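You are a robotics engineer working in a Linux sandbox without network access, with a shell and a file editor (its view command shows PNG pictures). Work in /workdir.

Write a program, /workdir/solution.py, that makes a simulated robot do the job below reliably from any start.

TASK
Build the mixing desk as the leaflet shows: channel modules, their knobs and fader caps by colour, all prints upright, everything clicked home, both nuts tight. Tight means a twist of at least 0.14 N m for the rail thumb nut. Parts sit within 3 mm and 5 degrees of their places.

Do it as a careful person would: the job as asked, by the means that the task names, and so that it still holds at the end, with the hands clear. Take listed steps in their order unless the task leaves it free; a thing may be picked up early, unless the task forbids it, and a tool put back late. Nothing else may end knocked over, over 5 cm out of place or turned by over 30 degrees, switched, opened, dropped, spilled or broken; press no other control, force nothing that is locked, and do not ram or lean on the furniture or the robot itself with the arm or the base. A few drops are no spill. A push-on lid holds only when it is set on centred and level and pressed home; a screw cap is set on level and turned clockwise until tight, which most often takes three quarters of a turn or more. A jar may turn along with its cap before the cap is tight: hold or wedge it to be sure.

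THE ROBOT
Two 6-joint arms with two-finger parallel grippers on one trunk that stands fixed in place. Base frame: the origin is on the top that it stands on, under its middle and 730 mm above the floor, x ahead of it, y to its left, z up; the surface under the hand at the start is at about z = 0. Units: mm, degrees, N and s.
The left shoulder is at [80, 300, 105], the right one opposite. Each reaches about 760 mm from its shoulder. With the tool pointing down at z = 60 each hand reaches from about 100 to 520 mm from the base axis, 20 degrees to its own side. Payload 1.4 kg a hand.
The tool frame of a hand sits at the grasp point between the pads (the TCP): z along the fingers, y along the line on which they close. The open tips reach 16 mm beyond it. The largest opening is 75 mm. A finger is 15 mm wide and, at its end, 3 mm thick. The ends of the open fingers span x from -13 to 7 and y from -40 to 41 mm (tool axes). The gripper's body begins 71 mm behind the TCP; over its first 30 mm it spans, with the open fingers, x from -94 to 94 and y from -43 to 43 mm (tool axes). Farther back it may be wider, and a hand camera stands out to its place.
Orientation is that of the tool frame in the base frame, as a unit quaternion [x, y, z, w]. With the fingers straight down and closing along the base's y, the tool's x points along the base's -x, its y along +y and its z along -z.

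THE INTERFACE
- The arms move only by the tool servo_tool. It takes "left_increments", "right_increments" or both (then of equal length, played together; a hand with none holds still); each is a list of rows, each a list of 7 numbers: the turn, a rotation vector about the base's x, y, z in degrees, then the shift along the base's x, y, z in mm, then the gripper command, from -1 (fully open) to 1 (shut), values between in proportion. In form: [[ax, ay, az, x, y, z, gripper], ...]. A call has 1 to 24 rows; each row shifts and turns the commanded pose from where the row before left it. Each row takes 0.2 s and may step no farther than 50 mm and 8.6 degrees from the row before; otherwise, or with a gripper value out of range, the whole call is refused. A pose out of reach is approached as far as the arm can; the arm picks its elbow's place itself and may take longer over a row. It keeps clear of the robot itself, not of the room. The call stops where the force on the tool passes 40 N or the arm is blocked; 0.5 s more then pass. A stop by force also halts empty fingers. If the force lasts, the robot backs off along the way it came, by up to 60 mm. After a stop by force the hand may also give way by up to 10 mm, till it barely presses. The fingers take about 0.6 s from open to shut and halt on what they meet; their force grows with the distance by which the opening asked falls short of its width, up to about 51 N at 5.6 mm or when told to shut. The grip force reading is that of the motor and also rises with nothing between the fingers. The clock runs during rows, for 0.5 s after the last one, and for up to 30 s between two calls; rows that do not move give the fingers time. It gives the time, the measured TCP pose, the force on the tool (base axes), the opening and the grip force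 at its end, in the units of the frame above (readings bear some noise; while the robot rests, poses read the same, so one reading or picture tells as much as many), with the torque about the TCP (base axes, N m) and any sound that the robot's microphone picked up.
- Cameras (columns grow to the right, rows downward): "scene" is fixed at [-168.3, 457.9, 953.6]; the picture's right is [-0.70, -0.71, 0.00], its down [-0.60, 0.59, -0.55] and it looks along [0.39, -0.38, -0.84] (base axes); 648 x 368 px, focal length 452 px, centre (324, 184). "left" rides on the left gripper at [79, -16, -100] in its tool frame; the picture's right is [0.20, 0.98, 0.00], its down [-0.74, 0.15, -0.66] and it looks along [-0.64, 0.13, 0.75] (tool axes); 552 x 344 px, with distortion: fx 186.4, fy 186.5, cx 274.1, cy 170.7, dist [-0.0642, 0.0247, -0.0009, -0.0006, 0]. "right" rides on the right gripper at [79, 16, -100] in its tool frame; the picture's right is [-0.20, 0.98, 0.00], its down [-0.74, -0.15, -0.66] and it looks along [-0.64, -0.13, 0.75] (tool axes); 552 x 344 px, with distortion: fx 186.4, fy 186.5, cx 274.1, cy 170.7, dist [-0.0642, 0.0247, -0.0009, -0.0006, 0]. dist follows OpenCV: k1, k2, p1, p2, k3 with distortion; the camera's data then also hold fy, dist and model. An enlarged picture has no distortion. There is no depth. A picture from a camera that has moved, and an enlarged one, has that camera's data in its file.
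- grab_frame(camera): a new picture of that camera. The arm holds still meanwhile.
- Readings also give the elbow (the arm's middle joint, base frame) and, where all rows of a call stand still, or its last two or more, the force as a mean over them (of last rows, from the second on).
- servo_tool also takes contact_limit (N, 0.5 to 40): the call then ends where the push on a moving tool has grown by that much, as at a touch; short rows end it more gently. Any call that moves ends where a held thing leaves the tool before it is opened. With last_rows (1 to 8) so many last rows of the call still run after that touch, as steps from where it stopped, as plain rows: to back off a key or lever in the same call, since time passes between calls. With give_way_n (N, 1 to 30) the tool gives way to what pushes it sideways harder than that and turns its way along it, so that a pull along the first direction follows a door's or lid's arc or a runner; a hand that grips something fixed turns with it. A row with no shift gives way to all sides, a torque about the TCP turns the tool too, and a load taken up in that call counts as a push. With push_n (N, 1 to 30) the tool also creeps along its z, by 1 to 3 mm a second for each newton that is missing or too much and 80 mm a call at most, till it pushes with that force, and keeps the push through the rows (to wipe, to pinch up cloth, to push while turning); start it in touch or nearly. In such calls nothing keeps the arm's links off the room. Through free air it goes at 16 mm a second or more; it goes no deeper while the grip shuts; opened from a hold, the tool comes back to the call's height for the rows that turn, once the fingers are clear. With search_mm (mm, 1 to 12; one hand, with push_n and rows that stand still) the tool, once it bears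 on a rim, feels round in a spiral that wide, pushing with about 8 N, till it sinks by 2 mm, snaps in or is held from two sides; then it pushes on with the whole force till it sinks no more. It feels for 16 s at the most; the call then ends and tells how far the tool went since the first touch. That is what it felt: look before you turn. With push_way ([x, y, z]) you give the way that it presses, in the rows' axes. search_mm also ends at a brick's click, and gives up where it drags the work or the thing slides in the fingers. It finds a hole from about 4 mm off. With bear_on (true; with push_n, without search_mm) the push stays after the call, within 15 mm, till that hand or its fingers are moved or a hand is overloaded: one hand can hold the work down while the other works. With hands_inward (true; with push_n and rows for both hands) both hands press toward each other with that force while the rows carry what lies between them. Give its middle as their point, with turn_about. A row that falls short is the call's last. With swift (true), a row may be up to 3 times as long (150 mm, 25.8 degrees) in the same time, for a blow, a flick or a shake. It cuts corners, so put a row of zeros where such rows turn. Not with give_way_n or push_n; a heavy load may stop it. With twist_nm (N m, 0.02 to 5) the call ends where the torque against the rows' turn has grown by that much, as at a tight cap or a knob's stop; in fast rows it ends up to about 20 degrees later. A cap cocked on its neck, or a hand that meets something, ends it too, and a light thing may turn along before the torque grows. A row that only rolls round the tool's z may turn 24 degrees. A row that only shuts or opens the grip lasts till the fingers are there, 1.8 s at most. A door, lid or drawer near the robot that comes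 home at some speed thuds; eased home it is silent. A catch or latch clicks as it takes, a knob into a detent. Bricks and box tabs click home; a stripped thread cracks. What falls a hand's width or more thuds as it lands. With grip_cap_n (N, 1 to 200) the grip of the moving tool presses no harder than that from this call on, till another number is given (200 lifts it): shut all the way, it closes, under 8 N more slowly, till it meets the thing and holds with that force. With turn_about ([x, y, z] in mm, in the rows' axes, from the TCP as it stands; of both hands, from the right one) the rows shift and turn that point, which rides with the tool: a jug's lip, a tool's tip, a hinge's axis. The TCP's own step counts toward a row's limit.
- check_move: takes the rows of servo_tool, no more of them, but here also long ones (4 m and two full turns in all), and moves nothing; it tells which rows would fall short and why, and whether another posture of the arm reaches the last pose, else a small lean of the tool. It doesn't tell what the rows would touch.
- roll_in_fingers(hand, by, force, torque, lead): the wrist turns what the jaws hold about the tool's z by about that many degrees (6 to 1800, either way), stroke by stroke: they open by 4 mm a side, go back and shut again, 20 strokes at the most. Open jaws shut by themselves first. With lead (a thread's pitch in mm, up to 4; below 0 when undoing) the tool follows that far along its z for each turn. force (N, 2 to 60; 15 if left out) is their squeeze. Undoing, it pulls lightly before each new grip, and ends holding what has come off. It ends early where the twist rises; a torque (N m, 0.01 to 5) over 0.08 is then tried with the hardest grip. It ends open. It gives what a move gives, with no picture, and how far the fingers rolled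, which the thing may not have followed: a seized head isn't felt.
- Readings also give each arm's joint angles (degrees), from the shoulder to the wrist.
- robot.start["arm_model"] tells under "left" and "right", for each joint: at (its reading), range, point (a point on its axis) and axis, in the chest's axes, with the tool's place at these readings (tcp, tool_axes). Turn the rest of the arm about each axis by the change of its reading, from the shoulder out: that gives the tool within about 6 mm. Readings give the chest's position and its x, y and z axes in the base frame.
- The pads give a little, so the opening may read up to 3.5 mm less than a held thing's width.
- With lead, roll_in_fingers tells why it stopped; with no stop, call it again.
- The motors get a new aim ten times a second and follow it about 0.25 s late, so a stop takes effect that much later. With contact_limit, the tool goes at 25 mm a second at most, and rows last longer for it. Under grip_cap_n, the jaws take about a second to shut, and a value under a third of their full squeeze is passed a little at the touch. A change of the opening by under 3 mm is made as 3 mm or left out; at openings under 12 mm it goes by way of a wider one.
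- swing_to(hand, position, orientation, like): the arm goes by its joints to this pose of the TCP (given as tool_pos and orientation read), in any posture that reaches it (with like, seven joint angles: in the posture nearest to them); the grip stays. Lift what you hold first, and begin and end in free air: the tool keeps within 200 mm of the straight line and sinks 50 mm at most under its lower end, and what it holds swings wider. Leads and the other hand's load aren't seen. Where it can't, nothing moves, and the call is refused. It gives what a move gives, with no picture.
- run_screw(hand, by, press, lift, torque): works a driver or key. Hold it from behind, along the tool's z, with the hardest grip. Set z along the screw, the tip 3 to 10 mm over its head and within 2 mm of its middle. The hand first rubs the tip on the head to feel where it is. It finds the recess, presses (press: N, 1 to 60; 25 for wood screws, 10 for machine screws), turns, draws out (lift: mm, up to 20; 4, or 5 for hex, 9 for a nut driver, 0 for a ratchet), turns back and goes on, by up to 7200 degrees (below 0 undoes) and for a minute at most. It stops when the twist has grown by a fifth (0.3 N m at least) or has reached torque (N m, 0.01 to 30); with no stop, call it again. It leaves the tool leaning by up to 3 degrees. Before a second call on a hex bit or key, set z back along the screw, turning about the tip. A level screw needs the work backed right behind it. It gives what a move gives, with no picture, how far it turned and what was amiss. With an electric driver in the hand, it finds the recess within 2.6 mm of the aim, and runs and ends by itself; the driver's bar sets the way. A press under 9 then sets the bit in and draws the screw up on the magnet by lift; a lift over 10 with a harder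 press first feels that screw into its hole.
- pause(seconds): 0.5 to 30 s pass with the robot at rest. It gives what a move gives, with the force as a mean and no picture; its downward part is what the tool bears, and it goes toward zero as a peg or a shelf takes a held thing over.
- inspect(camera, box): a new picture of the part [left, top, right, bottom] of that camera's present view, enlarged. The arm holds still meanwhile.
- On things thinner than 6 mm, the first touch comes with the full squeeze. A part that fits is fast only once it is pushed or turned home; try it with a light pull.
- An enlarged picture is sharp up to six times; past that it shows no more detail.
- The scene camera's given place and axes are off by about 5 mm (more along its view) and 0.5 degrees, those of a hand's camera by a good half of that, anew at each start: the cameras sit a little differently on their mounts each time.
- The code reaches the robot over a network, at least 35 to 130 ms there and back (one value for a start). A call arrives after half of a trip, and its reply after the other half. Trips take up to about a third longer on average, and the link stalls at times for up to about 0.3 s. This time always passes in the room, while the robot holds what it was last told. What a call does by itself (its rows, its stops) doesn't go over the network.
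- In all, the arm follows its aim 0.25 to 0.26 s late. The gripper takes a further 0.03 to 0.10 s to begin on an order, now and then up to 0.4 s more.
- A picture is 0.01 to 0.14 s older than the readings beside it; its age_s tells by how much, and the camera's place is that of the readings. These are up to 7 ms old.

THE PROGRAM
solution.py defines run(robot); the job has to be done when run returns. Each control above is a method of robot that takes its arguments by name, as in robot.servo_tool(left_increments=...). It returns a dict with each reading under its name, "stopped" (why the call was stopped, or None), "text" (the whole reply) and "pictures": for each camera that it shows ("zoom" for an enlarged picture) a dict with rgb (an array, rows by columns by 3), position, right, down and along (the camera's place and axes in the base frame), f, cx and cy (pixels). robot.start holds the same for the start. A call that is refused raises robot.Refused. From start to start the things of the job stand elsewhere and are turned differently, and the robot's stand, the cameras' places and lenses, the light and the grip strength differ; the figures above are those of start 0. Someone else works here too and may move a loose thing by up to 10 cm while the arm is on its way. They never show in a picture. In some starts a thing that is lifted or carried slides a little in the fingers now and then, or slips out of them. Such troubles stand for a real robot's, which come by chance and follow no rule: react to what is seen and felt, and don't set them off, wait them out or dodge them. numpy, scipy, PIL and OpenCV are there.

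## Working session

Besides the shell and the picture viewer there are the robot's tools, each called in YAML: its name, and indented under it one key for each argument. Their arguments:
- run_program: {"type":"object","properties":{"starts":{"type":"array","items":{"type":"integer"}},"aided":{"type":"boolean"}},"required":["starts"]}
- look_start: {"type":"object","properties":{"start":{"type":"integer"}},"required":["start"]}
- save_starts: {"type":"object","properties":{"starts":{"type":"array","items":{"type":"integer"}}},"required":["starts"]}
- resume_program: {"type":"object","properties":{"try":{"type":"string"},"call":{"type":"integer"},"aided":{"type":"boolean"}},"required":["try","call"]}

Start 0 reads:
time_s: 0.0
left_tool_pos: [399.3, 297.7, 115.4]
left_orientation: [-0.001, 1.0, -0.001, 0.003]
left_ft_force: [0.2, -1.0, 0.7]
left_torque: [0.01, 0.0, 0.01]
left_opening: 74.9
left_grip_force: 0.1
left_joint angles: [0.3, 24.6, 0.0, 76.6, 78.4, 89.9, 0.4]
left_elbow: [190.1, 299.0, 344.8]
right_tool_pos: [398.1, -298.2, 130.9]
right_orientation: [0.001, 1.0, 0.002, 0.001]
right_ft_force: [-1.0, 0.3, 0.5]
right_torque: [-0.06, -0.02, 0.0]
right_opening: 74.9
right_grip_force: 0.1
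right_joint angles: [0.2, 24.9, 0.0, 72.9, 82.2, 89.8, 0.3]
right_elbow: [191.0, -299.8, 345.0]
chest position: [0.0, 0.1, 104.9]
chest axes: [[1.0, 0.0, 0.0], [0.0, 1.0, 0.0], [0.0, 0.0, 1.0]]
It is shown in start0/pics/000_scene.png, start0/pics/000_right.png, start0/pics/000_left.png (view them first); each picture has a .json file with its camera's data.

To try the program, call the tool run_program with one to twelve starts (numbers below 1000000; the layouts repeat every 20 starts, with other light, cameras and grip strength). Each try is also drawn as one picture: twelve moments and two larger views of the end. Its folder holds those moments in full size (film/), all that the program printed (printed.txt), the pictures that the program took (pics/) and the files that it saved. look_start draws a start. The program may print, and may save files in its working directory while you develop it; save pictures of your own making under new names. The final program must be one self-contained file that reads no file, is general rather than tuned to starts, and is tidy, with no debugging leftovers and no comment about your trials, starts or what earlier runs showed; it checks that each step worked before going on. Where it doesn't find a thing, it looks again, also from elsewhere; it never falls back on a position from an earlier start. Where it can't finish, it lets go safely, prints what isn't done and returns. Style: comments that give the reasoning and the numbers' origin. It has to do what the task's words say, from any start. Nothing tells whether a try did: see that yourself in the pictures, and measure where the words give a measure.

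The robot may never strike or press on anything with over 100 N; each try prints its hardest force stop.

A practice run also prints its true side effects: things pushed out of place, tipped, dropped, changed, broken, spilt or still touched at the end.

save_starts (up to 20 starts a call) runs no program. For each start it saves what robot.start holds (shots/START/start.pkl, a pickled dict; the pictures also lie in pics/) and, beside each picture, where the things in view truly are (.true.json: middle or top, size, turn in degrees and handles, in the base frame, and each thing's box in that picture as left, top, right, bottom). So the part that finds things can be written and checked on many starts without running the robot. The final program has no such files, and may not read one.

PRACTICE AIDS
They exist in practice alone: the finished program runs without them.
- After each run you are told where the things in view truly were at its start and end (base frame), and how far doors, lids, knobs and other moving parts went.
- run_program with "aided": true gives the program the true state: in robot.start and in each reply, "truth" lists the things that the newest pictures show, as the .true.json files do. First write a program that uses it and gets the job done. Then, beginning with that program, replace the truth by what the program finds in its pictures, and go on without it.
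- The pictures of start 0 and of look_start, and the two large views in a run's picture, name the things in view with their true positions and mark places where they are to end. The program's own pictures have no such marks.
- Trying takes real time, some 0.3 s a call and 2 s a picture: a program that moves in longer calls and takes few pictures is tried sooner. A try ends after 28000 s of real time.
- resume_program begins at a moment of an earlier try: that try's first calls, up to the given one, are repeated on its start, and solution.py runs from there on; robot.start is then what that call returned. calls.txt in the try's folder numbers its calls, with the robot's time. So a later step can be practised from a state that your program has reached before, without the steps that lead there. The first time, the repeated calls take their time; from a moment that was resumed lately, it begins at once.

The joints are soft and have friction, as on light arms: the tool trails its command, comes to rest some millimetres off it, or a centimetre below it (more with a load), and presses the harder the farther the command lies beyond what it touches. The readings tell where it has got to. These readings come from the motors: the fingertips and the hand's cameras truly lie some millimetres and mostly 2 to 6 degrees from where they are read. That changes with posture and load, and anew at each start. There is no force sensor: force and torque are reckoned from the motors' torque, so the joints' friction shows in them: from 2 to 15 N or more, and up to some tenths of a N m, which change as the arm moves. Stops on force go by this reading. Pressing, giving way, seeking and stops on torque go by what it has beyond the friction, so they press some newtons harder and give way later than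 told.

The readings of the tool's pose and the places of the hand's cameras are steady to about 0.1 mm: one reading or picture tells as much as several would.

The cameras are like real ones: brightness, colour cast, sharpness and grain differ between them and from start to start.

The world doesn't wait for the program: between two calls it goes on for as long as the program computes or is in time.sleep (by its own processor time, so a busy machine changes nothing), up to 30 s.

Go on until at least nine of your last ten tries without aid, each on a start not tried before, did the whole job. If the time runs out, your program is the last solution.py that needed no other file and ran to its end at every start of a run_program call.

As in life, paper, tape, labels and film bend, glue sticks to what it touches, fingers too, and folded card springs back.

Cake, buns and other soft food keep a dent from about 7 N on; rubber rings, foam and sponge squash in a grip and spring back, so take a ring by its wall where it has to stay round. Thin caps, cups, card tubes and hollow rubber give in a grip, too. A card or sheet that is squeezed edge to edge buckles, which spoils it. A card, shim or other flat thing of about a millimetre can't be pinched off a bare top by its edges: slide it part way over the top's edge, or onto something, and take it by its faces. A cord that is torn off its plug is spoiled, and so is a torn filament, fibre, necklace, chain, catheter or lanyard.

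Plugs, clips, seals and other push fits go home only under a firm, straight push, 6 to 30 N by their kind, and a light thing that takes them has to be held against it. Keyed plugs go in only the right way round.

```bash
cd /workdir; ls -laR . | head -50; nproc; free -g; python3 -c "import cv2, numpy, scipy; print(cv2.__version__, numpy.__version__, scipy.__version__)"; pip list 2>/dev/null
```

```text
.:
total 16
drwxr-xr-x  4 agent agent 4096 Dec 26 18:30 .
drwxr-xr-x 22 root  root  4096 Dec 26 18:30 ..
drwxr-xr-x  2 agent agent 4096 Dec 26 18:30 pics
drwxr-xr-x  3 agent agent 4096 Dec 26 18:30 start0

./pics:
total 8
drwxr-xr-x 2 agent agent 4096 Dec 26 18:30 .
drwxr-xr-x 4 agent agent 4096 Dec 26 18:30 ..

./start0:
total 12
drwxr-xr-x 3 agent agent 4096 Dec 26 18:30 .
drwxr-xr-x 4 agent agent 4096 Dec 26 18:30 ..
drwxr-xr-x 2 agent agent 4096 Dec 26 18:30 pics

./start0/pics:
total 932
drwxr-xr-x 2 agent agent   4096 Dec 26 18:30 .
drwxr-xr-x 3 agent agent   4096 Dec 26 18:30 ..
-rw-r--r-- 1 agent agent    275 Jan  1  1970 000_left.json
-rw-r--r-- 1 agent agent 280813 Jan  1  1970 000_left.png
-rw-r--r-- 1 agent agent    275 Jan  1  1970 000_right.json
-rw-r--r-- 1 agent agent 267811 Jan  1  1970 000_right.png
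-rw-r--r-- 1 agent agent    197 Jan  1  1970 000_scene.json
-rw-r--r-- 1 agent agent 378667 Jan  1  1970 000_scene.png
2
               total        used        free      shared  buff/cache   available
Mem:               3           0           3           0           0           3
Swap:              0           0           0
4.12.0 2.3.5 1.16.1
```

View /workdir/start0/pics/000_scene.png

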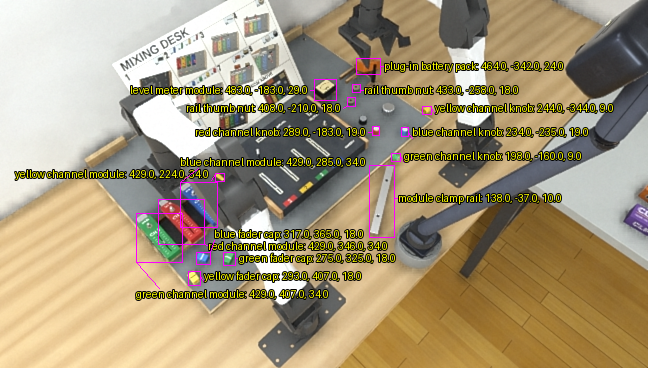

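View /workdir/start0/pics/000_right.png

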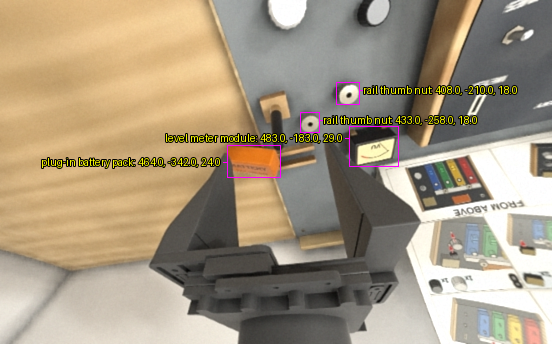

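View /workdir/start0/pics/000_left.png

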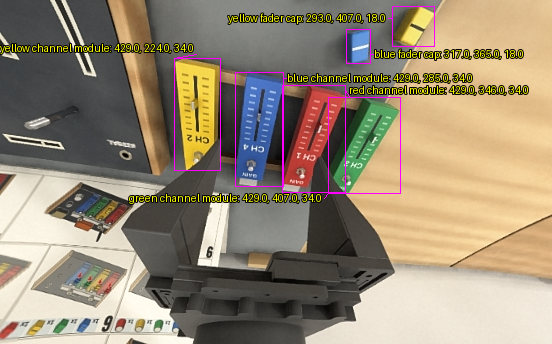

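save_starts:
  starts: [0,1,2,3,4,5,6,7,8,9,10,11,12,13,14,15,16,17,18,19]

```text
shots/0: start.pkl, pics/000_scene.true.json, pics/000_right.true.json, pics/000_left.true.json
shots/1: start.pkl, pics/000_scene.true.json, pics/000_right.true.json, pics/000_left.true.json
shots/2: start.pkl, pics/000_scene.true.json, pics/000_right.true.json, pics/000_left.true.json
shots/3: start.pkl, pics/000_scene.true.json, pics/000_right.true.json, pics/000_left.true.json
shots/4: start.pkl, pics/000_scene.true.json, pics/000_right.true.json, pics/000_left.true.json
shots/5: start.pkl, pics/000_scene.true.json, pics/000_right.true.json, pics/000_left.true.json
shots/6: start.pkl, pics/000_scene.true.json, pics/000_right.true.json, pics/000_left.true.json
shots/7: start.pkl, pics/000_scene.true.json, pics/000_right.true.json, pics/000_left.true.json
shots/8: start.pkl, pics/000_scene.true.json, pics/000_right.true.json, pics/000_left.true.json
shots/9: start.pkl, pics/000_scene.true.json, pics/000_right.true.json, pics/000_left.true.json
shots/10: start.pkl, pics/000_scene.true.json, pics/000_right.true.json, pics/000_left.true.json
shots/11: start.pkl, pics/000_scene.true.json, pics/000_right.true.json, pics/000_left.true.json
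shots/12: start.pkl, pics/000_scene.true.json, pics/000_right.true.json, pics/000_left.true.json
shots/13: start.pkl, pics/000_scene.true.json, pics/000_right.true.json, pics/000_left.true.json
shots/14: start.pkl, pics/000_scene.true.json, pics/000_right.true.json, pics/000_left.true.json
shots/15: start.pkl, pics/000_scene.true.json, pics/000_right.true.json, pics/000_left.true.json
shots/16: start.pkl, pics/000_scene.true.json, pics/000_right.true.json, pics/000_left.true.json
shots/17: start.pkl, pics/000_scene.true.json, pics/000_right.true.json, pics/000_left.true.json
shots/18: start.pkl, pics/000_scene.true.json, pics/000_right.true.json, pics/000_left.true.json
shots/19: start.pkl, pics/000_scene.true.json, pics/000_right.true.json, pics/000_left.true.json
```

```bash
cd /workdir; cat start0/pics/*.json; ls -R shots | head -30
```

```text
{"position": [320.3, 280.9, 215.8], "right": [-0.2051, 0.9787, -0.0028], "down": [0.7352, 0.156, 0.6597], "along": [0.6461, 0.1333, -0.7516], "f": 186.4, "cx": 274.1, "cy": 170.7, "fy": 186.5, "dist": [-0.0642, 0.0247, -0.0009, -0.0006, 0], "model": "radial", "age_s": 0.026}{"position": [319.6, -282.4, 231.0], "right": [0.2048, 0.9788, 0.0038], "down": [0.7385, -0.157, 0.6558], "along": [0.6424, -0.1315, -0.755], "f": 186.4, "cx": 274.1, "cy": 170.7, "fy": 186.5, "dist": [-0.0642, 0.0247, -0.0009, -0.0006, 0], "model": "radial", "age_s": 0.023}{"position": [-168.3, 457.9, 953.6], "right": [-0.7026, -0.7115, 0.0], "down": [-0.5963, 0.5889, -0.5455], "along": [0.3882, -0.3833, -0.8381], "f": 452.3, "cx": 324.0, "cy": 184.0, "age_s": 0.019}shots:
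0
1
10
11
12
13
14
15
16
17
18
19
2
3
4
5
6
7
8
9

shots/0:
pics
start.pkl

shots/0/pics:
000_left.json
000_left.png
000_left.true.json
```

```bash
cd /workdir; cat shots/0/pics/000_scene.true.json; echo; cat shots/0/pics/000_left.true.json; echo; cat shots/0/pics/000_right.true.json; python3 -c "
import pickle
d=pickle.load(open('shots/0/start.pkl','rb'))
for k,v in d.items():
    if k=='pictures':
        for c,p in v.items(): print(c,{a:(b if a!='rgb' else b.shape) for a,b in p.items()})
    else: print(k,v)
"
```

```text
{"time_s": 0.0, "things": [{"name": "module clamp rail", "centre": [138.0, -37.0, 10.0], "size": [196.0, 18.0, 20.0], "yaw": -60.0, "tilt": 0, "foot_top_z": [0.0, 20.0], "box": [369, 165, 394, 237]}, {"name": "red channel module", "centre": [429.0, 346.0, 34.0], "size": [34.0, 142.0, 43.0], "yaw": -90.0, "tilt": 0, "foot_top_z": [12.0, 55.0], "box": [158, 199, 204, 244]}, {"name": "red channel knob", "centre": [289.0, -183.0, 19.0], "size": [18.0, 18.0, 17.0], "yaw": 35.0, "tilt": 0, "foot_top_z": [10.0, 27.0], "box": [372, 126, 379, 135]}, {"name": "green channel module", "centre": [429.0, 407.0, 34.0], "size": [34.0, 142.0, 43.0], "yaw": -90.0, "tilt": 0, "foot_top_z": [12.0, 55.0], "box": [136, 213, 182, 262]}, {"name": "yellow channel module", "centre": [429.0, 224.0, 34.0], "size": [34.0, 142.0, 43.0], "yaw": -90.0, "tilt": 0, "foot_top_z": [12.0, 55.0], "box": [215, 173, 224, 181]}, {"name": "green channel knob", "centre": [198.0, -160.0, 9.0], "size": [18.0, 18.0, 17.0], "yaw": -89.0, "tilt": 87, "foot_top_z": [-3.0, 21.0], "box": [391, 153, 400, 161]}, {"name": "green fader cap", "centre": [275.0, 325.0, 18.0], "size": [16.0, 24.0, 16.0], "yaw": 24.0, "tilt": 0, "foot_top_z": [10.0, 26.0], "box": [223, 252, 235, 265]}, {"name": "yellow fader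 cap", "centre": [293.0, 407.0, 18.0], "size": [16.0, 24.0, 16.0], "yaw": -95.0, "tilt": 0, "foot_top_z": [10.0, 26.0], "box": [188, 271, 200, 285]}, {"name": "blue channel module", "centre": [429.0, 285.0, 34.0], "size": [34.0, 142.0, 43.0], "yaw": -90.0, "tilt": 0, "foot_top_z": [12.0, 55.0], "box": [180, 182, 217, 227]}, {"name": "blue channel knob", "centre": [234.0, -235.0, 19.0], "size": [18.0, 18.0, 17.0], "yaw": 102.0, "tilt": 0, "foot_top_z": [10.0, 27.0], "box": [401, 127, 408, 136]}, {"name": "blue fader cap", "centre": [317.0, 365.0, 18.0], "size": [16.0, 24.0, 16.0], "yaw": 115.0, "tilt": 0, "foot_top_z": [10.0, 26.0], "box": [196, 252, 210, 264]}, {"name": "yellow channel knob", "centre": [244.0, -344.0, 9.0], "size": [18.0, 18.0, 17.0], "yaw": -7.0, "tilt": 90, "foot_top_z": [-2.0, 20.0], "box": [422, 106, 431, 114]}, {"name": "rail thumb nut", "centre": [408.0, -210.0, 18.0], "size": [22.0, 22.0, 15.0], "yaw": 174.0, "tilt": 0, "foot_top_z": [10.0, 25.0], "box": [347, 97, 355, 106]}, {"name": "rail thumb nut", "centre": [433.0, -258.0, 18.0], "size": [22.0, 22.0, 15.0], "yaw": -13.0, "tilt": 0, "foot_top_z": [10.0, 25.0], "box": [352, 84, 360, 92]}, {"name": "level meter module", "centre": [483.0, -183.0, 29.0], "size": [52.0, 38.0, 33.0], "yaw": -90.0, "tilt": 0, "foot_top_z": [12.0, 45.0], "box": [314, 79, 336, 100]}, {"name": "plug-in battery pack", "centre": [464.0, -342.0, 24.0], "size": [70.0, 34.0, 37.0], "yaw": 83.0, "tilt": 28, "foot_top_z": [-10.0, 58.0], "box": [356, 58, 380, 74]}]}
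{"time_s": 0.0, "things": [{"name": "module clamp rail", "centre": [138.0, -37.0, 10.0], "size": [196.0, 18.0, 20.0], "yaw": -60.0, "tilt": 0, "foot_top_z": [0.0, 20.0]}, {"name": "red channel module", "centre": [429.0, 346.0, 34.0], "size": [34.0, 142.0, 43.0], "yaw": -90.0, "tilt": 0, "foot_top_z": [12.0, 55.0], "box": [282, 85, 345, 192]}, {"name": "red channel knob", "centre": [289.0, -183.0, 19.0], "size": [18.0, 18.0, 17.0], "yaw": 35.0, "tilt": 0, "foot_top_z": [10.0, 27.0]}, {"name": "green channel module", "centre": [429.0, 407.0, 34.0], "size": [34.0, 142.0, 43.0], "yaw": -90.0, "tilt": 0, "foot_top_z": [12.0, 55.0], "box": [328, 97, 400, 193]}, {"name": "yellow channel module", "centre": [429.0, 224.0, 34.0], "size": [34.0, 142.0, 43.0], "yaw": -90.0, "tilt": 0, "foot_top_z": [12.0, 55.0], "box": [174, 58, 220, 170]}, {"name": "green channel knob", "centre": [198.0, -160.0, 9.0], "size": [18.0, 18.0, 17.0], "yaw": -89.0, "tilt": 87, "foot_top_z": [-3.0, 21.0]}, {"name": "green fader cap", "centre": [275.0, 325.0, 18.0], "size": [16.0, 24.0, 16.0], "yaw": 24.0, "tilt": 0, "foot_top_z": [10.0, 26.0]}, {"name": "yellow fader cap", "centre": [293.0, 407.0, 18.0], "size": [16.0, 24.0, 16.0], "yaw": -95.0, "tilt": 0, "foot_top_z": [10.0, 26.0], "box": [392, 6, 434, 46]}, {"name": "blue channel module", "centre": [429.0, 285.0, 34.0], "size": [34.0, 142.0, 43.0], "yaw": -90.0, "tilt": 0, "foot_top_z": [12.0, 55.0], "box": [235, 72, 283, 186]}, {"name": "blue channel knob", "centre": [234.0, -235.0, 19.0], "size": [18.0, 18.0, 17.0], "yaw": 102.0, "tilt": 0, "foot_top_z": [10.0, 27.0]}, {"name": "blue fader cap", "centre": [317.0, 365.0, 18.0], "size": [16.0, 24.0, 16.0], "yaw": 115.0, "tilt": 0, "foot_top_z": [10.0, 26.0], "box": [346, 29, 370, 63]}, {"name": "yellow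 channel knob", "centre": [244.0, -344.0, 9.0], "size": [18.0, 18.0, 17.0], "yaw": -7.0, "tilt": 90, "foot_top_z": [-2.0, 20.0]}, {"name": "rail thumb nut", "centre": [408.0, -210.0, 18.0], "size": [22.0, 22.0, 15.0], "yaw": 174.0, "tilt": 0, "foot_top_z": [10.0, 25.0]}, {"name": "rail thumb nut", "centre": [433.0, -258.0, 18.0], "size": [22.0, 22.0, 15.0], "yaw": -13.0, "tilt": 0, "foot_top_z": [10.0, 25.0]}, {"name": "level meter module", "centre": [483.0, -183.0, 29.0], "size": [52.0, 38.0, 33.0], "yaw": -90.0, "tilt": 0, "foot_top_z": [12.0, 45.0]}, {"name": "plug-in battery pack", "centre": [464.0, -342.0, 24.0], "size": [70.0, 34.0, 37.0], "yaw": 83.0, "tilt": 28, "foot_top_z": [-10.0, 58.0]}]}
{"time_s": 0.0, "things": [{"name": "module clamp rail", "centre": [138.0, -37.0, 10.0], "size": [196.0, 18.0, 20.0], "yaw": -60.0, "tilt": 0, "foot_top_z": [0.0, 20.0]}, {"name": "red channel module", "centre": [429.0, 346.0, 34.0], "size": [34.0, 142.0, 43.0], "yaw": -90.0, "tilt": 0, "foot_top_z": [12.0, 55.0]}, {"name": "red channel knob", "centre": [289.0, -183.0, 19.0], "size": [18.0, 18.0, 17.0], "yaw": 35.0, "tilt": 0, "foot_top_z": [10.0, 27.0]}, {"name": "green channel module", "centre": [429.0, 407.0, 34.0], "size": [34.0, 142.0, 43.0], "yaw": -90.0, "tilt": 0, "foot_top_z": [12.0, 55.0]}, {"name": "yellow channel module", "centre": [429.0, 224.0, 34.0], "size": [34.0, 142.0, 43.0], "yaw": -90.0, "tilt": 0, "foot_top_z": [12.0, 55.0]}, {"name": "green channel knob", "centre": [198.0, -160.0, 9.0], "size": [18.0, 18.0, 17.0], "yaw": -89.0, "tilt": 87, "foot_top_z": [-3.0, 21.0]}, {"name": "green fader cap", "centre": [275.0, 325.0, 18.0], "size": [16.0, 24.0, 16.0], "yaw": 24.0, "tilt": 0, "foot_top_z": [10.0, 26.0]}, {"name": "yellow fader cap", "centre": [293.0,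 407.0, 18.0], "size": [16.0, 24.0, 16.0], "yaw": -95.0, "tilt": 0, "foot_top_z": [10.0, 26.0]}, {"name": "blue channel module", "centre": [429.0, 285.0, 34.0], "size": [34.0, 142.0, 43.0], "yaw": -90.0, "tilt": 0, "foot_top_z": [12.0, 55.0]}, {"name": "blue channel knob", "centre": [234.0, -235.0, 19.0], "size": [18.0, 18.0, 17.0], "yaw": 102.0, "tilt": 0, "foot_top_z": [10.0, 27.0]}, {"name": "blue fader cap", "centre": [317.0, 365.0, 18.0], "size": [16.0, 24.0, 16.0], "yaw": 115.0, "tilt": 0, "foot_top_z": [10.0, 26.0]}, {"name": "yellow channel knob", "centre": [244.0, -344.0, 9.0], "size": [18.0, 18.0, 17.0], "yaw": -7.0, "tilt": 90, "foot_top_z": [-2.0, 20.0]}, {"name": "rail thumb nut", "centre": [408.0, -210.0, 18.0], "size": [22.0, 22.0, 15.0], "yaw": 174.0, "tilt": 0, "foot_top_z": [10.0, 25.0], "box": [336, 82, 359, 104]}, {"name": "rail thumb nut", "centre": [433.0, -258.0, 18.0], "size": [22.0, 22.0, 15.0], "yaw": -13.0, "tilt": 0, "foot_top_z": [10.0, 25.0], "box": [300, 112, 319, 132]}, {"name": "level meter module", "centre": [483.0, -183.0, 29.0], "size": [52.0, 38.0, 33.0], "yaw": -90.0, "tilt": 0, "foot_top_z": [12.0, 45.0], "box": [349, 126, 398, 166]}, {"name": "plug-in battery pack", "centre": [464.0, -342.0, 24.0], "size": [70.0, 34.0, 37.0], "yaw": 83.0, "tilt": 28, "foot_top_z": [-10.0, 58.0], "box": [227, 145, 280, 177]}]}stopped None
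text time_s: 0.0
left_tool_pos: [399.3, 297.7, 115.4]
left_orientation: [-0.001, 1.0, -0.001, 0.003]
left_ft_force: [0.2, -1.0, 0.7]
left_torque: [0.01, 0.0, 0.01]
left_opening: 74.9
left_grip_force: 0.1
left_joint angles: [0.3, 24.6, 0.0, 76.6, 78.4, 89.9, 0.4]
left_elbow: [190.1, 299.0, 344.8]
right_tool_pos: [398.1, -298.2, 130.9]
right_orientation: [0.001, 1.0, 0.002, 0.001]
right_ft_force: [-1.0, 0.3, 0.5]
right_torque: [-0.06, -0.02, 0.0]
right_opening: 74.9
right_grip_force: 0.1
right_joint angles: [0.2, 24.9, 0.0, 72.9, 82.2, 89.8, 0.3]
right_elbow: [191.0, -299.8, 345.0]
chest position: [0.0, 0.1, 104.9]
chest axes: [[1.0, 0.0, 0.0], [0.0, 1.0, 0.0], [0.0, 0.0, 1.0]]
time_s 0.0
left_tool_pos [399.3, 297.7, 115.4]
left_orientation [-0.001, 1.0, -0.001, 0.003]
left_ft_force [0.2, -1.0, 0.7]
left_torque [0.01, 0.0, 0.01]
left_opening 74.9
left_grip_force 0.1
left_joint angles [0.3, 24.6, 0.0, 76.6, 78.4, 89.9, 0.4]
left_elbow [190.1, 299.0, 344.8]
right_tool_pos [398.1, -298.2, 130.9]
right_orientation [0.001, 1.0, 0.002, 0.001]
right_ft_force [-1.0, 0.3, 0.5]
right_torque [-0.06, -0.02, 0.0]
right_opening 74.9
right_grip_force 0.1
right_joint angles [0.2, 24.9, 0.0, 72.9, 82.2, 89.8, 0.3]
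right_elbow [191.0, -299.8, 345.0]
chest position [0.0, 0.1, 104.9]
chest axes [[1.0, 0.0, 0.0], [0.0, 1.0, 0.0], [0.0, 0.0, 1.0]]
scene {'position': array([-168.3,  457.9,  953.6]), 'right': array([-0.7026, -0.7115,  0.    ]), 'down': array([-0.5963,  0.5889, -0.5455]), 'along': array([ 0.3882, -0.3833, -0.8381]), 'f': 452.3, 'cx': 324.0, 'cy': 184.0, 'age_s': 0.019, 'rgb': (368, 648, 3)}
right {'position': array([ 319.6, -282.4,  231. ]), 'right': array([0.2048, 0.9788, 0.0038]), 'down': array([ 0.7385, -0.157 ,  0.6558]), 'along': array([ 0.6424, -0.1315, -0.755 ]), 'f': 186.4, 'cx': 274.1, 'cy': 170.7, 'fy': 186.5, 'dist': array([-0.0642,  0.0247, -0.0009, -0.0006,  0.    ]), 'model': 'radial', 'age_s': 0.023, 'rgb': (344, 552, 3)}
left {'position': array([320.3, 280.9, 215.8]), 'right': array([-0.2051,  0.9787, -0.0028]), 'down': array([0.7352, 0.156 , 0.6597]), 'along': array([ 0.6461,  0.1333, -0.7516]), 'f': 186.4, 'cx': 274.1, 'cy': 170.7, 'fy': 186.5, 'dist': array([-0.0642,  0.0247, -0.0009, -0.0006,  0.    ]), 'model': 'radial', 'age_s': 0.026, 'rgb': (344, 552, 3)}
arm_model {'left': {'at': [0.27, 24.62, 0.0, 76.64, 78.4, 89.88, 0.41], 'range': [[-148.0, 173.0], [-88.0, 118.0], [0.0, 0.0], [2.0, 175.0], [-88.0, 88.0], [2.0, 178.0], [-118.0, 118.0]], 'point': [[60.0, 300.0, -40.9], [80.0, 299.9, 0.0], [80.0, 299.9, 0.0], [190.0, 299.4, 240.0], [442.0, 298.2, 251.0], [481.9, 298.0, 177.3], [442.6, 298.1, 141.7]], 'axis': [[0.0, 0.0, -1.0], [0.0047, 1.0, 0.0], [0.0, 0.0, 0.0], [0.0047, 1.0, 0.0], [0.0047, 1.0, 0.0], [1.0, -0.0047, 0.0059], [-0.0059, 0.0021, 1.0]], 'slides': [False, False, False, False, False, False, False], 'tcp': [399.4, 297.7, 10.5], 'tool_axes': [[-1.0, -0.0024, -0.0059], [-0.0024, 1.0, -0.0021], [0.0059, -0.0021, -1.0]]}, 'right': {'at': [0.19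, 24.85, 0.0, 72.85, 82.23, 89.79, 0.3], 'range': [[-148.0, 173.0], [-88.0, 118.0], [0.0, 0.0], [2.0, 175.0], [-88.0, 88.0], [2.0, 178.0], [-118.0, 118.0]], 'point': [[60.0, -300.0, -40.9], [80.0, -299.9, 0.0], [80.0, -299.9, 0.0], [190.9, -299.5, 239.6], [441.8, -298.7, 266.2], [481.4, -298.6, 192.3], [441.9, -298.6, 156.9]], 'axis': [[0.0, 0.0, 1.0], [-0.0032, 1.0, 0.0], [0.0, 0.0, 0.0], [-0.0032, 1.0, 0.0], [-0.0032, 1.0, 0.0], [-1.0, -0.0032, -0.0011], [0.0011, 0.0037, -1.0]], 'slides': [False, False, False, False, False, False, False], 'tcp': [398.1, -298.1, 25.9], 'tool_axes': [[-1.0, 0.002, -0.0011], [0.002, 1.0, 0.0037], [0.0011, 0.0037, -1.0]]}}
```

View /workdir/shots/0/pics/000_scene.png

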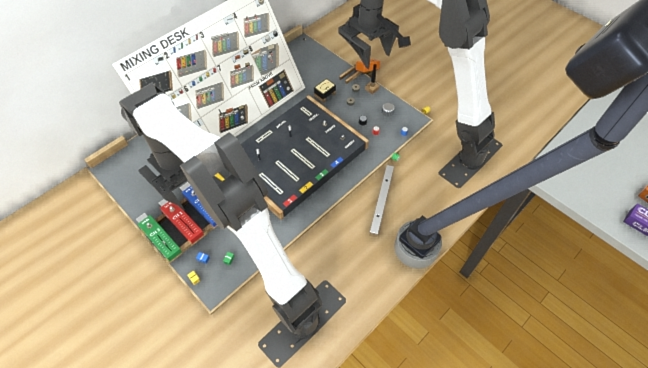

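```bash
cd /workdir; mkdir -p tools view; cat > tools/mont.py <<'E'
import sys,cv2,numpy as np
def mont(files,cols,out,scale=1.0):
    ims=[cv2.imread(f) for f in files]
    h=max(i.shape[0] for i in ims); w=max(i.shape[1] for i in ims)
    rows=(len(ims)+cols-1)//cols
    M=np.zeros((rows*h,cols*w,3),np.uint8)
    for k,(i,f) in enumerate(zip(ims,files)):
        r,c=divmod(k,cols); M[r*h:r*h+i.shape[0],c*w:c*w+i.shape[1]]=i
        cv2.putText(M,f[-34:],(c*w+3,r*h+12),0,0.4,(255,0,255),1)
    if scale!=1: M=cv2.resize(M,None,fx=scale,fy=scale,interpolation=cv2.INTER_AREA if scale<1 else cv2.INTER_CUBIC)
    cv2.imwrite(out,M)
if __name__=='__main__':
    mont(sys.argv[4:],int(sys.argv[1]),sys.argv[3],float(sys.argv[2]))
E
python3 tools/mont.py 3 1 view/a.png shots/{1,2,3,4,5,6,7,8,9}/pics/000_scene.png
python3 tools/mont.py 3 1 view/b.png shots/{10,11,12,13,14,15,16,17,18,19}/pics/000_scene.png
cat > solution.py <<'E'
def run(robot):
    for box in ([105,0,215,120],[195,0,315,120],[170,60,310,150],[230,90,370,220],[300,50,440,165],[130,170,250,300],[340,145,430,240]):
        r=robot.inspect(camera='scene',box=box)
        p=r['pictures']['zoom']
        print({k:(v if k!='rgb' else v.shape) for k,v in p.items()})
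        print(r.keys()); print(r['text'])
    print([m for m in dir(robot)])
E
```

```text
(no output)
```

run_program:
  starts: [0]
  aided: true

```text
start 0: the program ran to its end; ended at 1 s after 7 calls; force stops 0; side effects: none; picture: runs/002_start0/film.png
truly, at the start (base frame, mm): module clamp rail middle [138.0, -37.0, 10.0], turned -60.0 degrees; red channel module middle [429.0, 346.0, 34.0], turned -90.0 degrees; red channel knob middle [289.0, -183.0, 19.0], turned 35.0 degrees; green channel module middle [429.0, 407.0, 34.0], turned -90.0 degrees; yellow channel module middle [429.0, 224.0, 34.0], turned -90.0 degrees; green channel knob middle [198.0, -160.0, 9.0], turned -89.0 degrees; green fader cap middle [275.0, 325.0, 18.0], turned 24.0 degrees; yellow fader cap middle [293.0, 407.0, 18.0], turned -95.0 degrees; blue channel module middle [429.0, 285.0, 34.0], turned -90.0 degrees; blue channel knob middle [234.0, -235.0, 19.0], turned 102.0 degrees; blue fader cap middle [317.0, 365.0, 18.0], turned 115.0 degrees; yellow channel knob middle [244.0, -344.0, 9.0], turned -7.0 degrees; rail thumb nut middle [408.0, -210.0, 18.0], turned 174.0 degrees; rail thumb nut middle [433.0, -258.0, 18.0], turned -13.0 degrees; level meter module middle [483.0, -183.0, 29.0], turned -90.0 degrees; plug-in battery pack middle [464.0, -342.0, 24.0], turned 83.0 degrees
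truly, at the end (base frame, mm): module clamp rail middle [138.0, -37.0, 10.0], turned -60.0 degrees; red channel module middle [429.0, 346.0, 34.0], turned -90.0 degrees; red channel knob middle [289.0, -183.0, 19.0], turned 35.0 degrees; green channel module middle [429.0, 407.0, 34.0], turned -90.0 degrees; yellow channel module middle [429.0, 224.0, 34.0], turned -90.0 degrees; green channel knob middle [198.0, -160.0, 9.0], turned -89.0 degrees; green fader cap middle [275.0, 325.0, 18.0], turned 24.0 degrees; yellow fader cap middle [293.0, 407.0, 18.0], turned -95.0 degrees; blue channel module middle [429.0, 285.0, 34.0], turned -90.0 degrees; blue channel knob middle [234.0, -235.0, 19.0], turned 102.0 degrees; blue fader cap middle [317.0, 365.0, 18.0], turned 115.0 degrees; yellow channel knob middle [244.0, -344.0, 9.0], turned -7.0 degrees; rail thumb nut middle [408.0, -210.0, 18.0], turned 174.0 degrees; rail thumb nut middle [433.0, -258.0, 18.0], turned -13.0 degrees; level meter module middle [483.0, -183.0, 29.0], turned -90.0 degrees; plug-in battery pack middle [464.0, -342.0, 24.0], turned 83.0 degrees
n f, cx and cy of its own
{'position': array([-168.3,  457.9,  953.6]), 'right': array([-0.7026, -0.7115,  0.    ]), 'down': array([-0.5963,  0.5889, -0.5455]), 'along': array([ 0.3882, -0.3833, -0.8381]), 'f': 1849.3, 'cx': 667.5, 'cy': 507.0, 'age_s': 0.02, 'rgb': (368, 648, 3)}
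dict_keys(['stopped', 'text', '4.09 times; it has an f, cx and cy of its own', 'truth', 'pictures'])
4.09 times; it has an f, cx and cy of its own
{'position': array([-168.3,  457.9,  953.6]), 'right': array([-0.7026, -0.7115,  0.    ]), 'down': array([-0.5963,  0.5889, -0.5455]), 'along': array([ 0.3882, -0.3833, -0.8381]), 'f': 1280.3, 'cx': 391.9, 'cy': 266.1, 'age_s': 0.034, 'rgb': (368, 648, 3)}
dict_keys(['stopped', 'text', '2.83 times; it has an f, cx and cy of its own', 'truth', 'pictures'])
2.83 times; it has an f, cx and cy of its own
{'position': array([-168.3,  457.9,  953.6]), 'right': array([-0.7026, -0.7115,  0.    ]), 'down': array([-0.5963,  0.5889, -0.5455]), 'along': array([ 0.3882, -0.3833, -0.8381]), 'f': 1447.3, 'cx': 176.8, 'cy': 428.8, 'age_s': 0.014, 'rgb': (368, 648, 3)}
dict_keys(['stopped', 'text', '3.20 times; it has an f, cx and cy of its own', 'truth', 'pictures'])
3.20 times; it has an f, cx and cy of its own
{'position': array([-168.3,  457.9,  953.6]), 'right': array([-0.7026, -0.7115,  0.    ]), 'down': array([-0.5963,  0.5889, -0.5455]), 'along': array([ 0.3882, -0.3833, -0.8381]), 'f': 1280.3, 'cx': 703.3, 'cy': 39.6, 'age_s': 0.018, 'rgb': (368, 648, 3)}
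dict_keys(['stopped', 'text', '2.83 times; it has an f, cx and cy of its own', 'truth', 'pictures'])
2.83 times; it has an f, cx and cy of its own
{'position': array([-168.3,  457.9,  953.6]), 'right': array([-0.7026, -0.7115,  0.    ]), 'down': array([-0.5963,  0.5889, -0.5455]), 'along': array([ 0.3882, -0.3833, -0.8381]), 'f': 1752.0, 'cx': 87.7, 'cy': 151.1, 'age_s': 0.022, 'rgb': (368, 648, 3)}
dict_keys(['stopped', 'text', '3.87 times; it has an f, cx and cy of its own', 'truth', 'pictures'])
3.87 times; it has an f, cx and cy of its own
['Refused', '__class__', '__delattr__', '__dict__', '__dir__', '__doc__', '__eq__', '__firstlineno__', '__format__', '__ge__', '__getattr__', '__getattribute__', '__getstate__', '__gt__', '__hash__', '__init__', '__init_subclass__', '__le__', '__lt__', '__module__', '__ne__', '__new__', '__reduce__', '__reduce_ex__', '__repr__', '__setattr__', '__sizeof__', '__static_attributes__', '__str__', '__subclasshook__', '__weakref__', '_answer', '_n', 'start']
```

View /workdir/view/a.png

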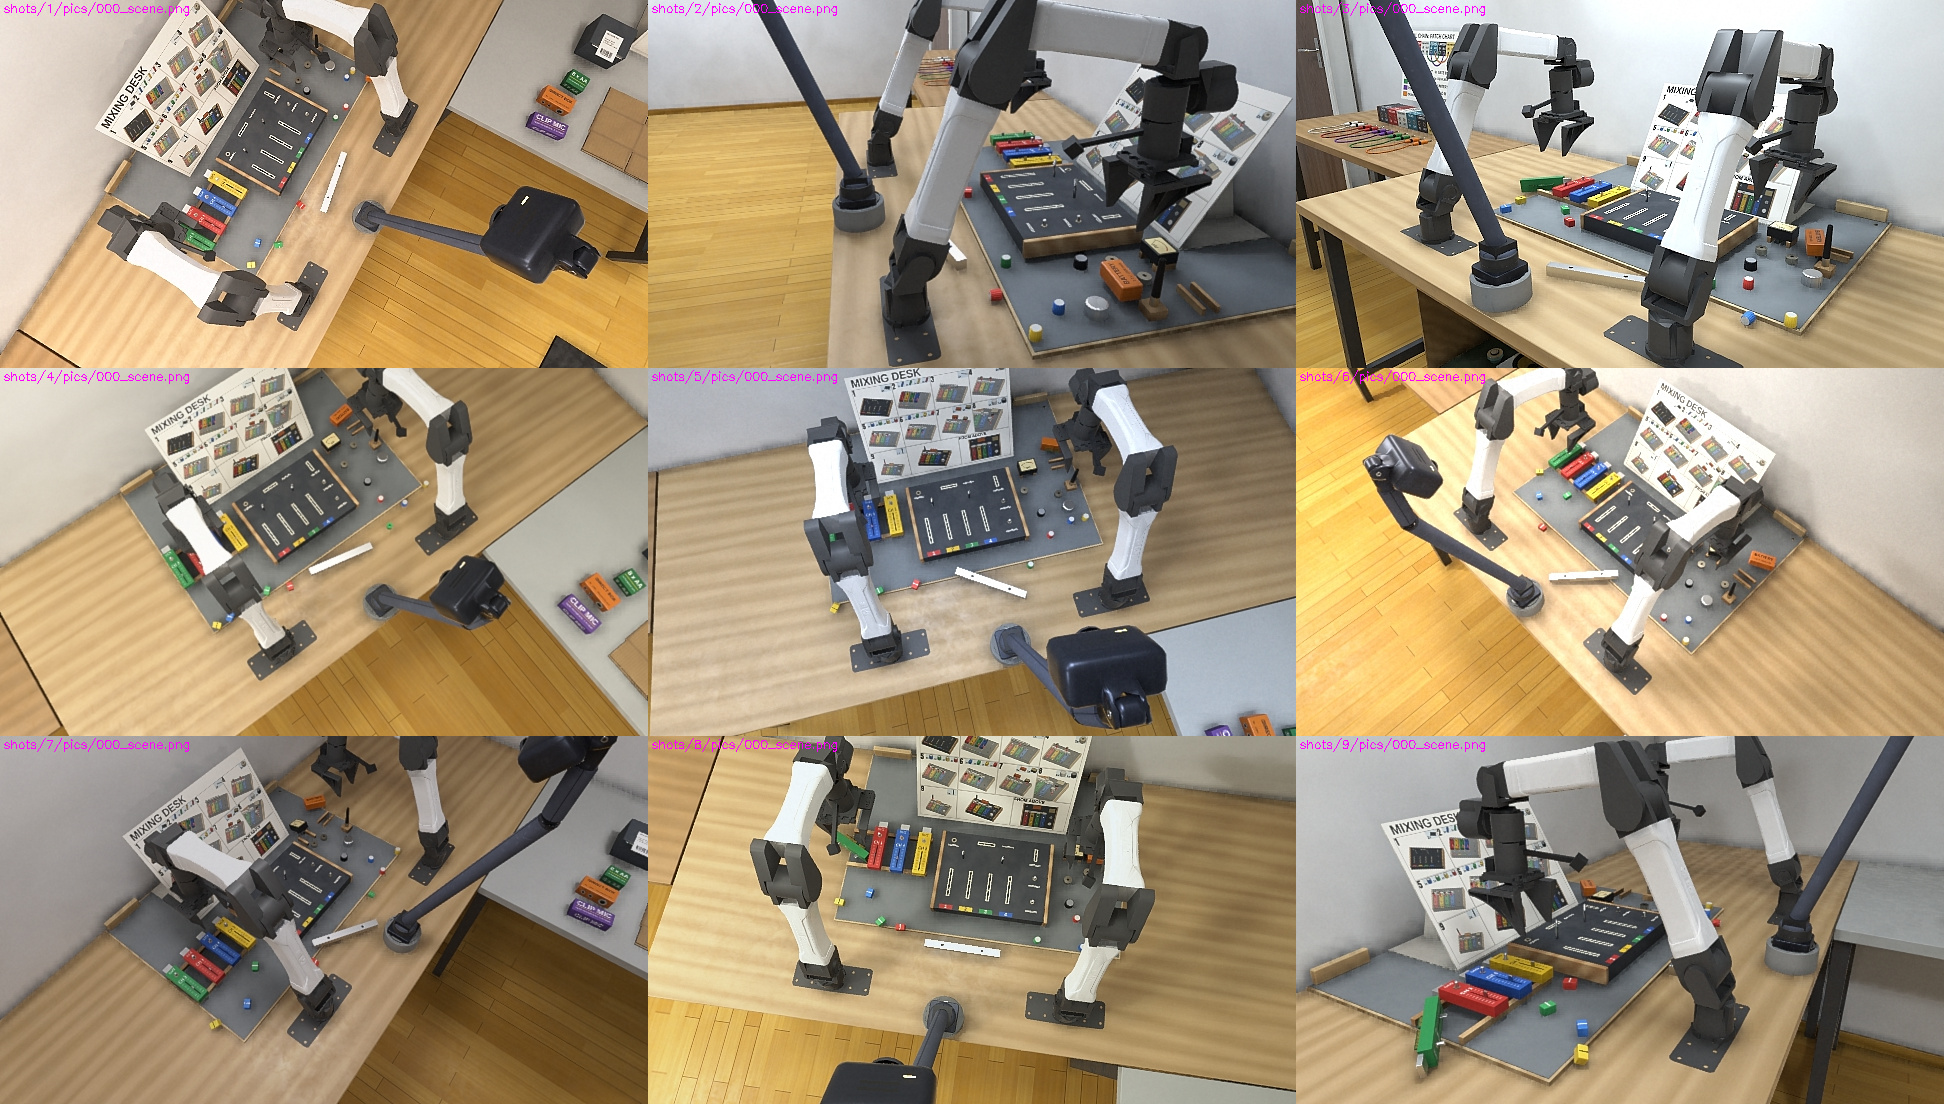

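```bash
cd /workdir; ls runs/002_start0 runs/002_start0/pics; cat runs/002_start0/calls.txt; python3 tools/mont.py 3 1 view/c.png runs/002_start0/pics/*zoom*.png; for i in $(seq 0 19); do cat shots/$i/pics/000_scene.json; echo; done
```

```text
runs/002_start0:
calls.txt
film
film.png
pics
printed.txt
solution.py

runs/002_start0/pics:
000_left.json
000_left.png
000_right.json
000_right.png
000_scene.json
000_scene.png
001_zoom.json
001_zoom.png
002_zoom.json
002_zoom.png
003_zoom.json
003_zoom.png
004_zoom.json
004_zoom.png
005_zoom.json
005_zoom.png
006_zoom.json
006_zoom.png
007_zoom.json
007_zoom.png
1 0.1 s inspect
2 0.1 s inspect
3 0.2 s inspect
4 0.3 s inspect
5 0.4 s inspect
6 0.4 s inspect
7 0.5 s inspect
{"position": [-168.3, 457.9, 953.6], "right": [-0.7026, -0.7115, 0.0], "down": [-0.5963, 0.5889, -0.5455], "along": [0.3882, -0.3833, -0.8381], "f": 452.3, "cx": 324.0, "cy": 184.0, "age_s": 0.019}
{"position": [94.3, 108.8, 1089.5], "right": [-0.8678, -0.4969, 0.0], "down": [-0.4916, 0.8586, -0.1455], "along": [0.0723, -0.1263, -0.9894], "f": 347.4, "cx": 324.0, "cy": 184.0, "age_s": 0.109}
{"position": [26.5, -863.6, 465.4], "right": [0.9716, -0.2368, 0.0], "down": [-0.1, -0.4103, -0.9064], "along": [0.2146, 0.8807, -0.4223], "f": 474.1, "cx": 324.0, "cy": 184.0, "age_s": 0.127}
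{"position": [-442.1, -643.5, 447.6], "right": [0.6415, -0.7671, 0.0], "down": [-0.2481, -0.2075, -0.9463], "along": [0.7259, 0.607, -0.3234], "f": 505.5, "cx": 324.0, "cy": 184.0, "age_s": 0.061}
{"position": [-116.9, 273.1, 1400.0], "right": [-0.5875, -0.8092, 0.0], "down": [-0.7772, 0.5642, -0.2787], "along": [0.2255, -0.1637, -0.9604], "f": 496.5, "cx": 324.0, "cy": 184.0, "age_s": 0.053}
{"position": [-136.5, 132.6, 1079.8], "right": [-0.236, -0.9718, 0.0], "down": [-0.9091, 0.2208, -0.3533], "along": [0.3433, -0.0834, -0.9355], "f": 414.4, "cx": 324.0, "cy": 184.0, "age_s": 0.141}
{"position": [-249.5, -622.0, 1281.7], "right": [0.715, -0.6992, 0.0], "down": [-0.5962, -0.6097, -0.5223], "along": [0.3652, 0.3735, -0.8527], "f": 505.5, "cx": 324.0, "cy": 184.0, "age_s": 0.09}
{"position": [-143.2, 568.0, 991.0], "right": [-0.8081, -0.589, 0.0], "down": [-0.5021, 0.6889, -0.5227], "along": [0.3079, -0.4224, -0.8525], "f": 399.1, "cx": 324.0, "cy": 184.0, "age_s": 0.057}
{"position": [-41.7, -64.1, 1094.4], "right": [0.14, -0.9901, 0.0], "down": [-0.954, -0.1349, -0.2678], "along": [0.2652, 0.0375, -0.9635], "f": 424.5, "cx": 324.0, "cy": 184.0, "age_s": 0.099}
{"position": [-131.6, 962.9, 452.0], "right": [-0.88, -0.475, 0.0], "down": [-0.1738, 0.3221, -0.9306], "along": [0.442, -0.8189, -0.366], "f": 505.5, "cx": 324.0, "cy": 184.0, "age_s": 0.078}
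{"position": [-33.4, -9.3, 1163.1], "right": [-0.5094, -0.8605, 0.0], "down": [-0.828, 0.4902, -0.2721], "along": [0.2342, -0.1386, -0.9623], "f": 386.2, "cx": 324.0, "cy": 184.0, "age_s": 0.083}
{"position": [-56.9, 55.5, 1102.8], "right": [-0.1207, -0.9927, 0.0], "down": [-0.9485, 0.1154, -0.2951], "along": [0.2929, -0.0356, -0.9555], "f": 505.5, "cx": 324.0, "cy": 184.0, "age_s": 0.127}
{"position": [-180.7, 83.1, 1077.1], "right": [0.0519, -0.9986, 0.0], "down": [-0.9271, -0.0482, -0.3718], "along": [0.3713, 0.0193, -0.9283], "f": 486.4, "cx": 324.0, "cy": 184.0, "age_s": 0.078}
{"position": [45.3, -624.7, 904.6], "right": [0.9302, -0.367, 0.0], "down": [-0.2862, -0.7255, -0.6259], "along": [0.2297, 0.5822, -0.7799], "f": 505.5, "cx": 324.0, "cy": 184.0, "age_s": 0.077}
{"position": [24.7, -125.6, 1190.9], "right": [-0.4199, -0.9076, 0.0], "down": [-0.8885, 0.411, -0.2042], "along": [0.1853, -0.0857, -0.9789], "f": 418.4, "cx": 324.0, "cy": 184.0, "age_s": 0.02}
{"position": [-377.4, -746.7, 581.2], "right": [0.6475, -0.7621, 0.0], "down": [-0.3276, -0.2783, -0.9029], "along": [0.6881, 0.5846, -0.4299], "f": 505.5, "cx": 324.0, "cy": 184.0, "age_s": 0.033}
{"position": [27.2, -292.1, 1147.7], "right": [0.6361, -0.7716, 0.0], "down": [-0.7495, -0.6178, -0.2378], "along": [0.1835, 0.1512, -0.9713], "f": 378.5, "cx": 324.0, "cy": 184.0, "age_s": 0.115}
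{"position": [-54.5, 45.3, 1137.1], "right": [0.3032, -0.9529, 0.0], "down": [-0.9224, -0.2935, -0.2511], "along": [0.2393, 0.0761, -0.968], "f": 447.8, "cx": 324.0, "cy": 184.0, "age_s": 0.034}
{"position": [-164.6, 846.0, 981.9], "right": [-0.895, -0.446, 0.0], "down": [-0.3036, 0.6092, -0.7326], "along": [0.3267, -0.6557, -0.6806], "f": 505.5, "cx": 324.0, "cy": 184.0, "age_s": 0.028}
{"position": [-222.2, 574.6, 847.1], "right": [-0.8103, -0.586, 0.0], "down": [-0.4208, 0.5819, -0.696], "along": [0.4078, -0.564, -0.7181], "f": 477.9, "cx": 324.0, "cy": 184.0, "age_s": 0.07}
```

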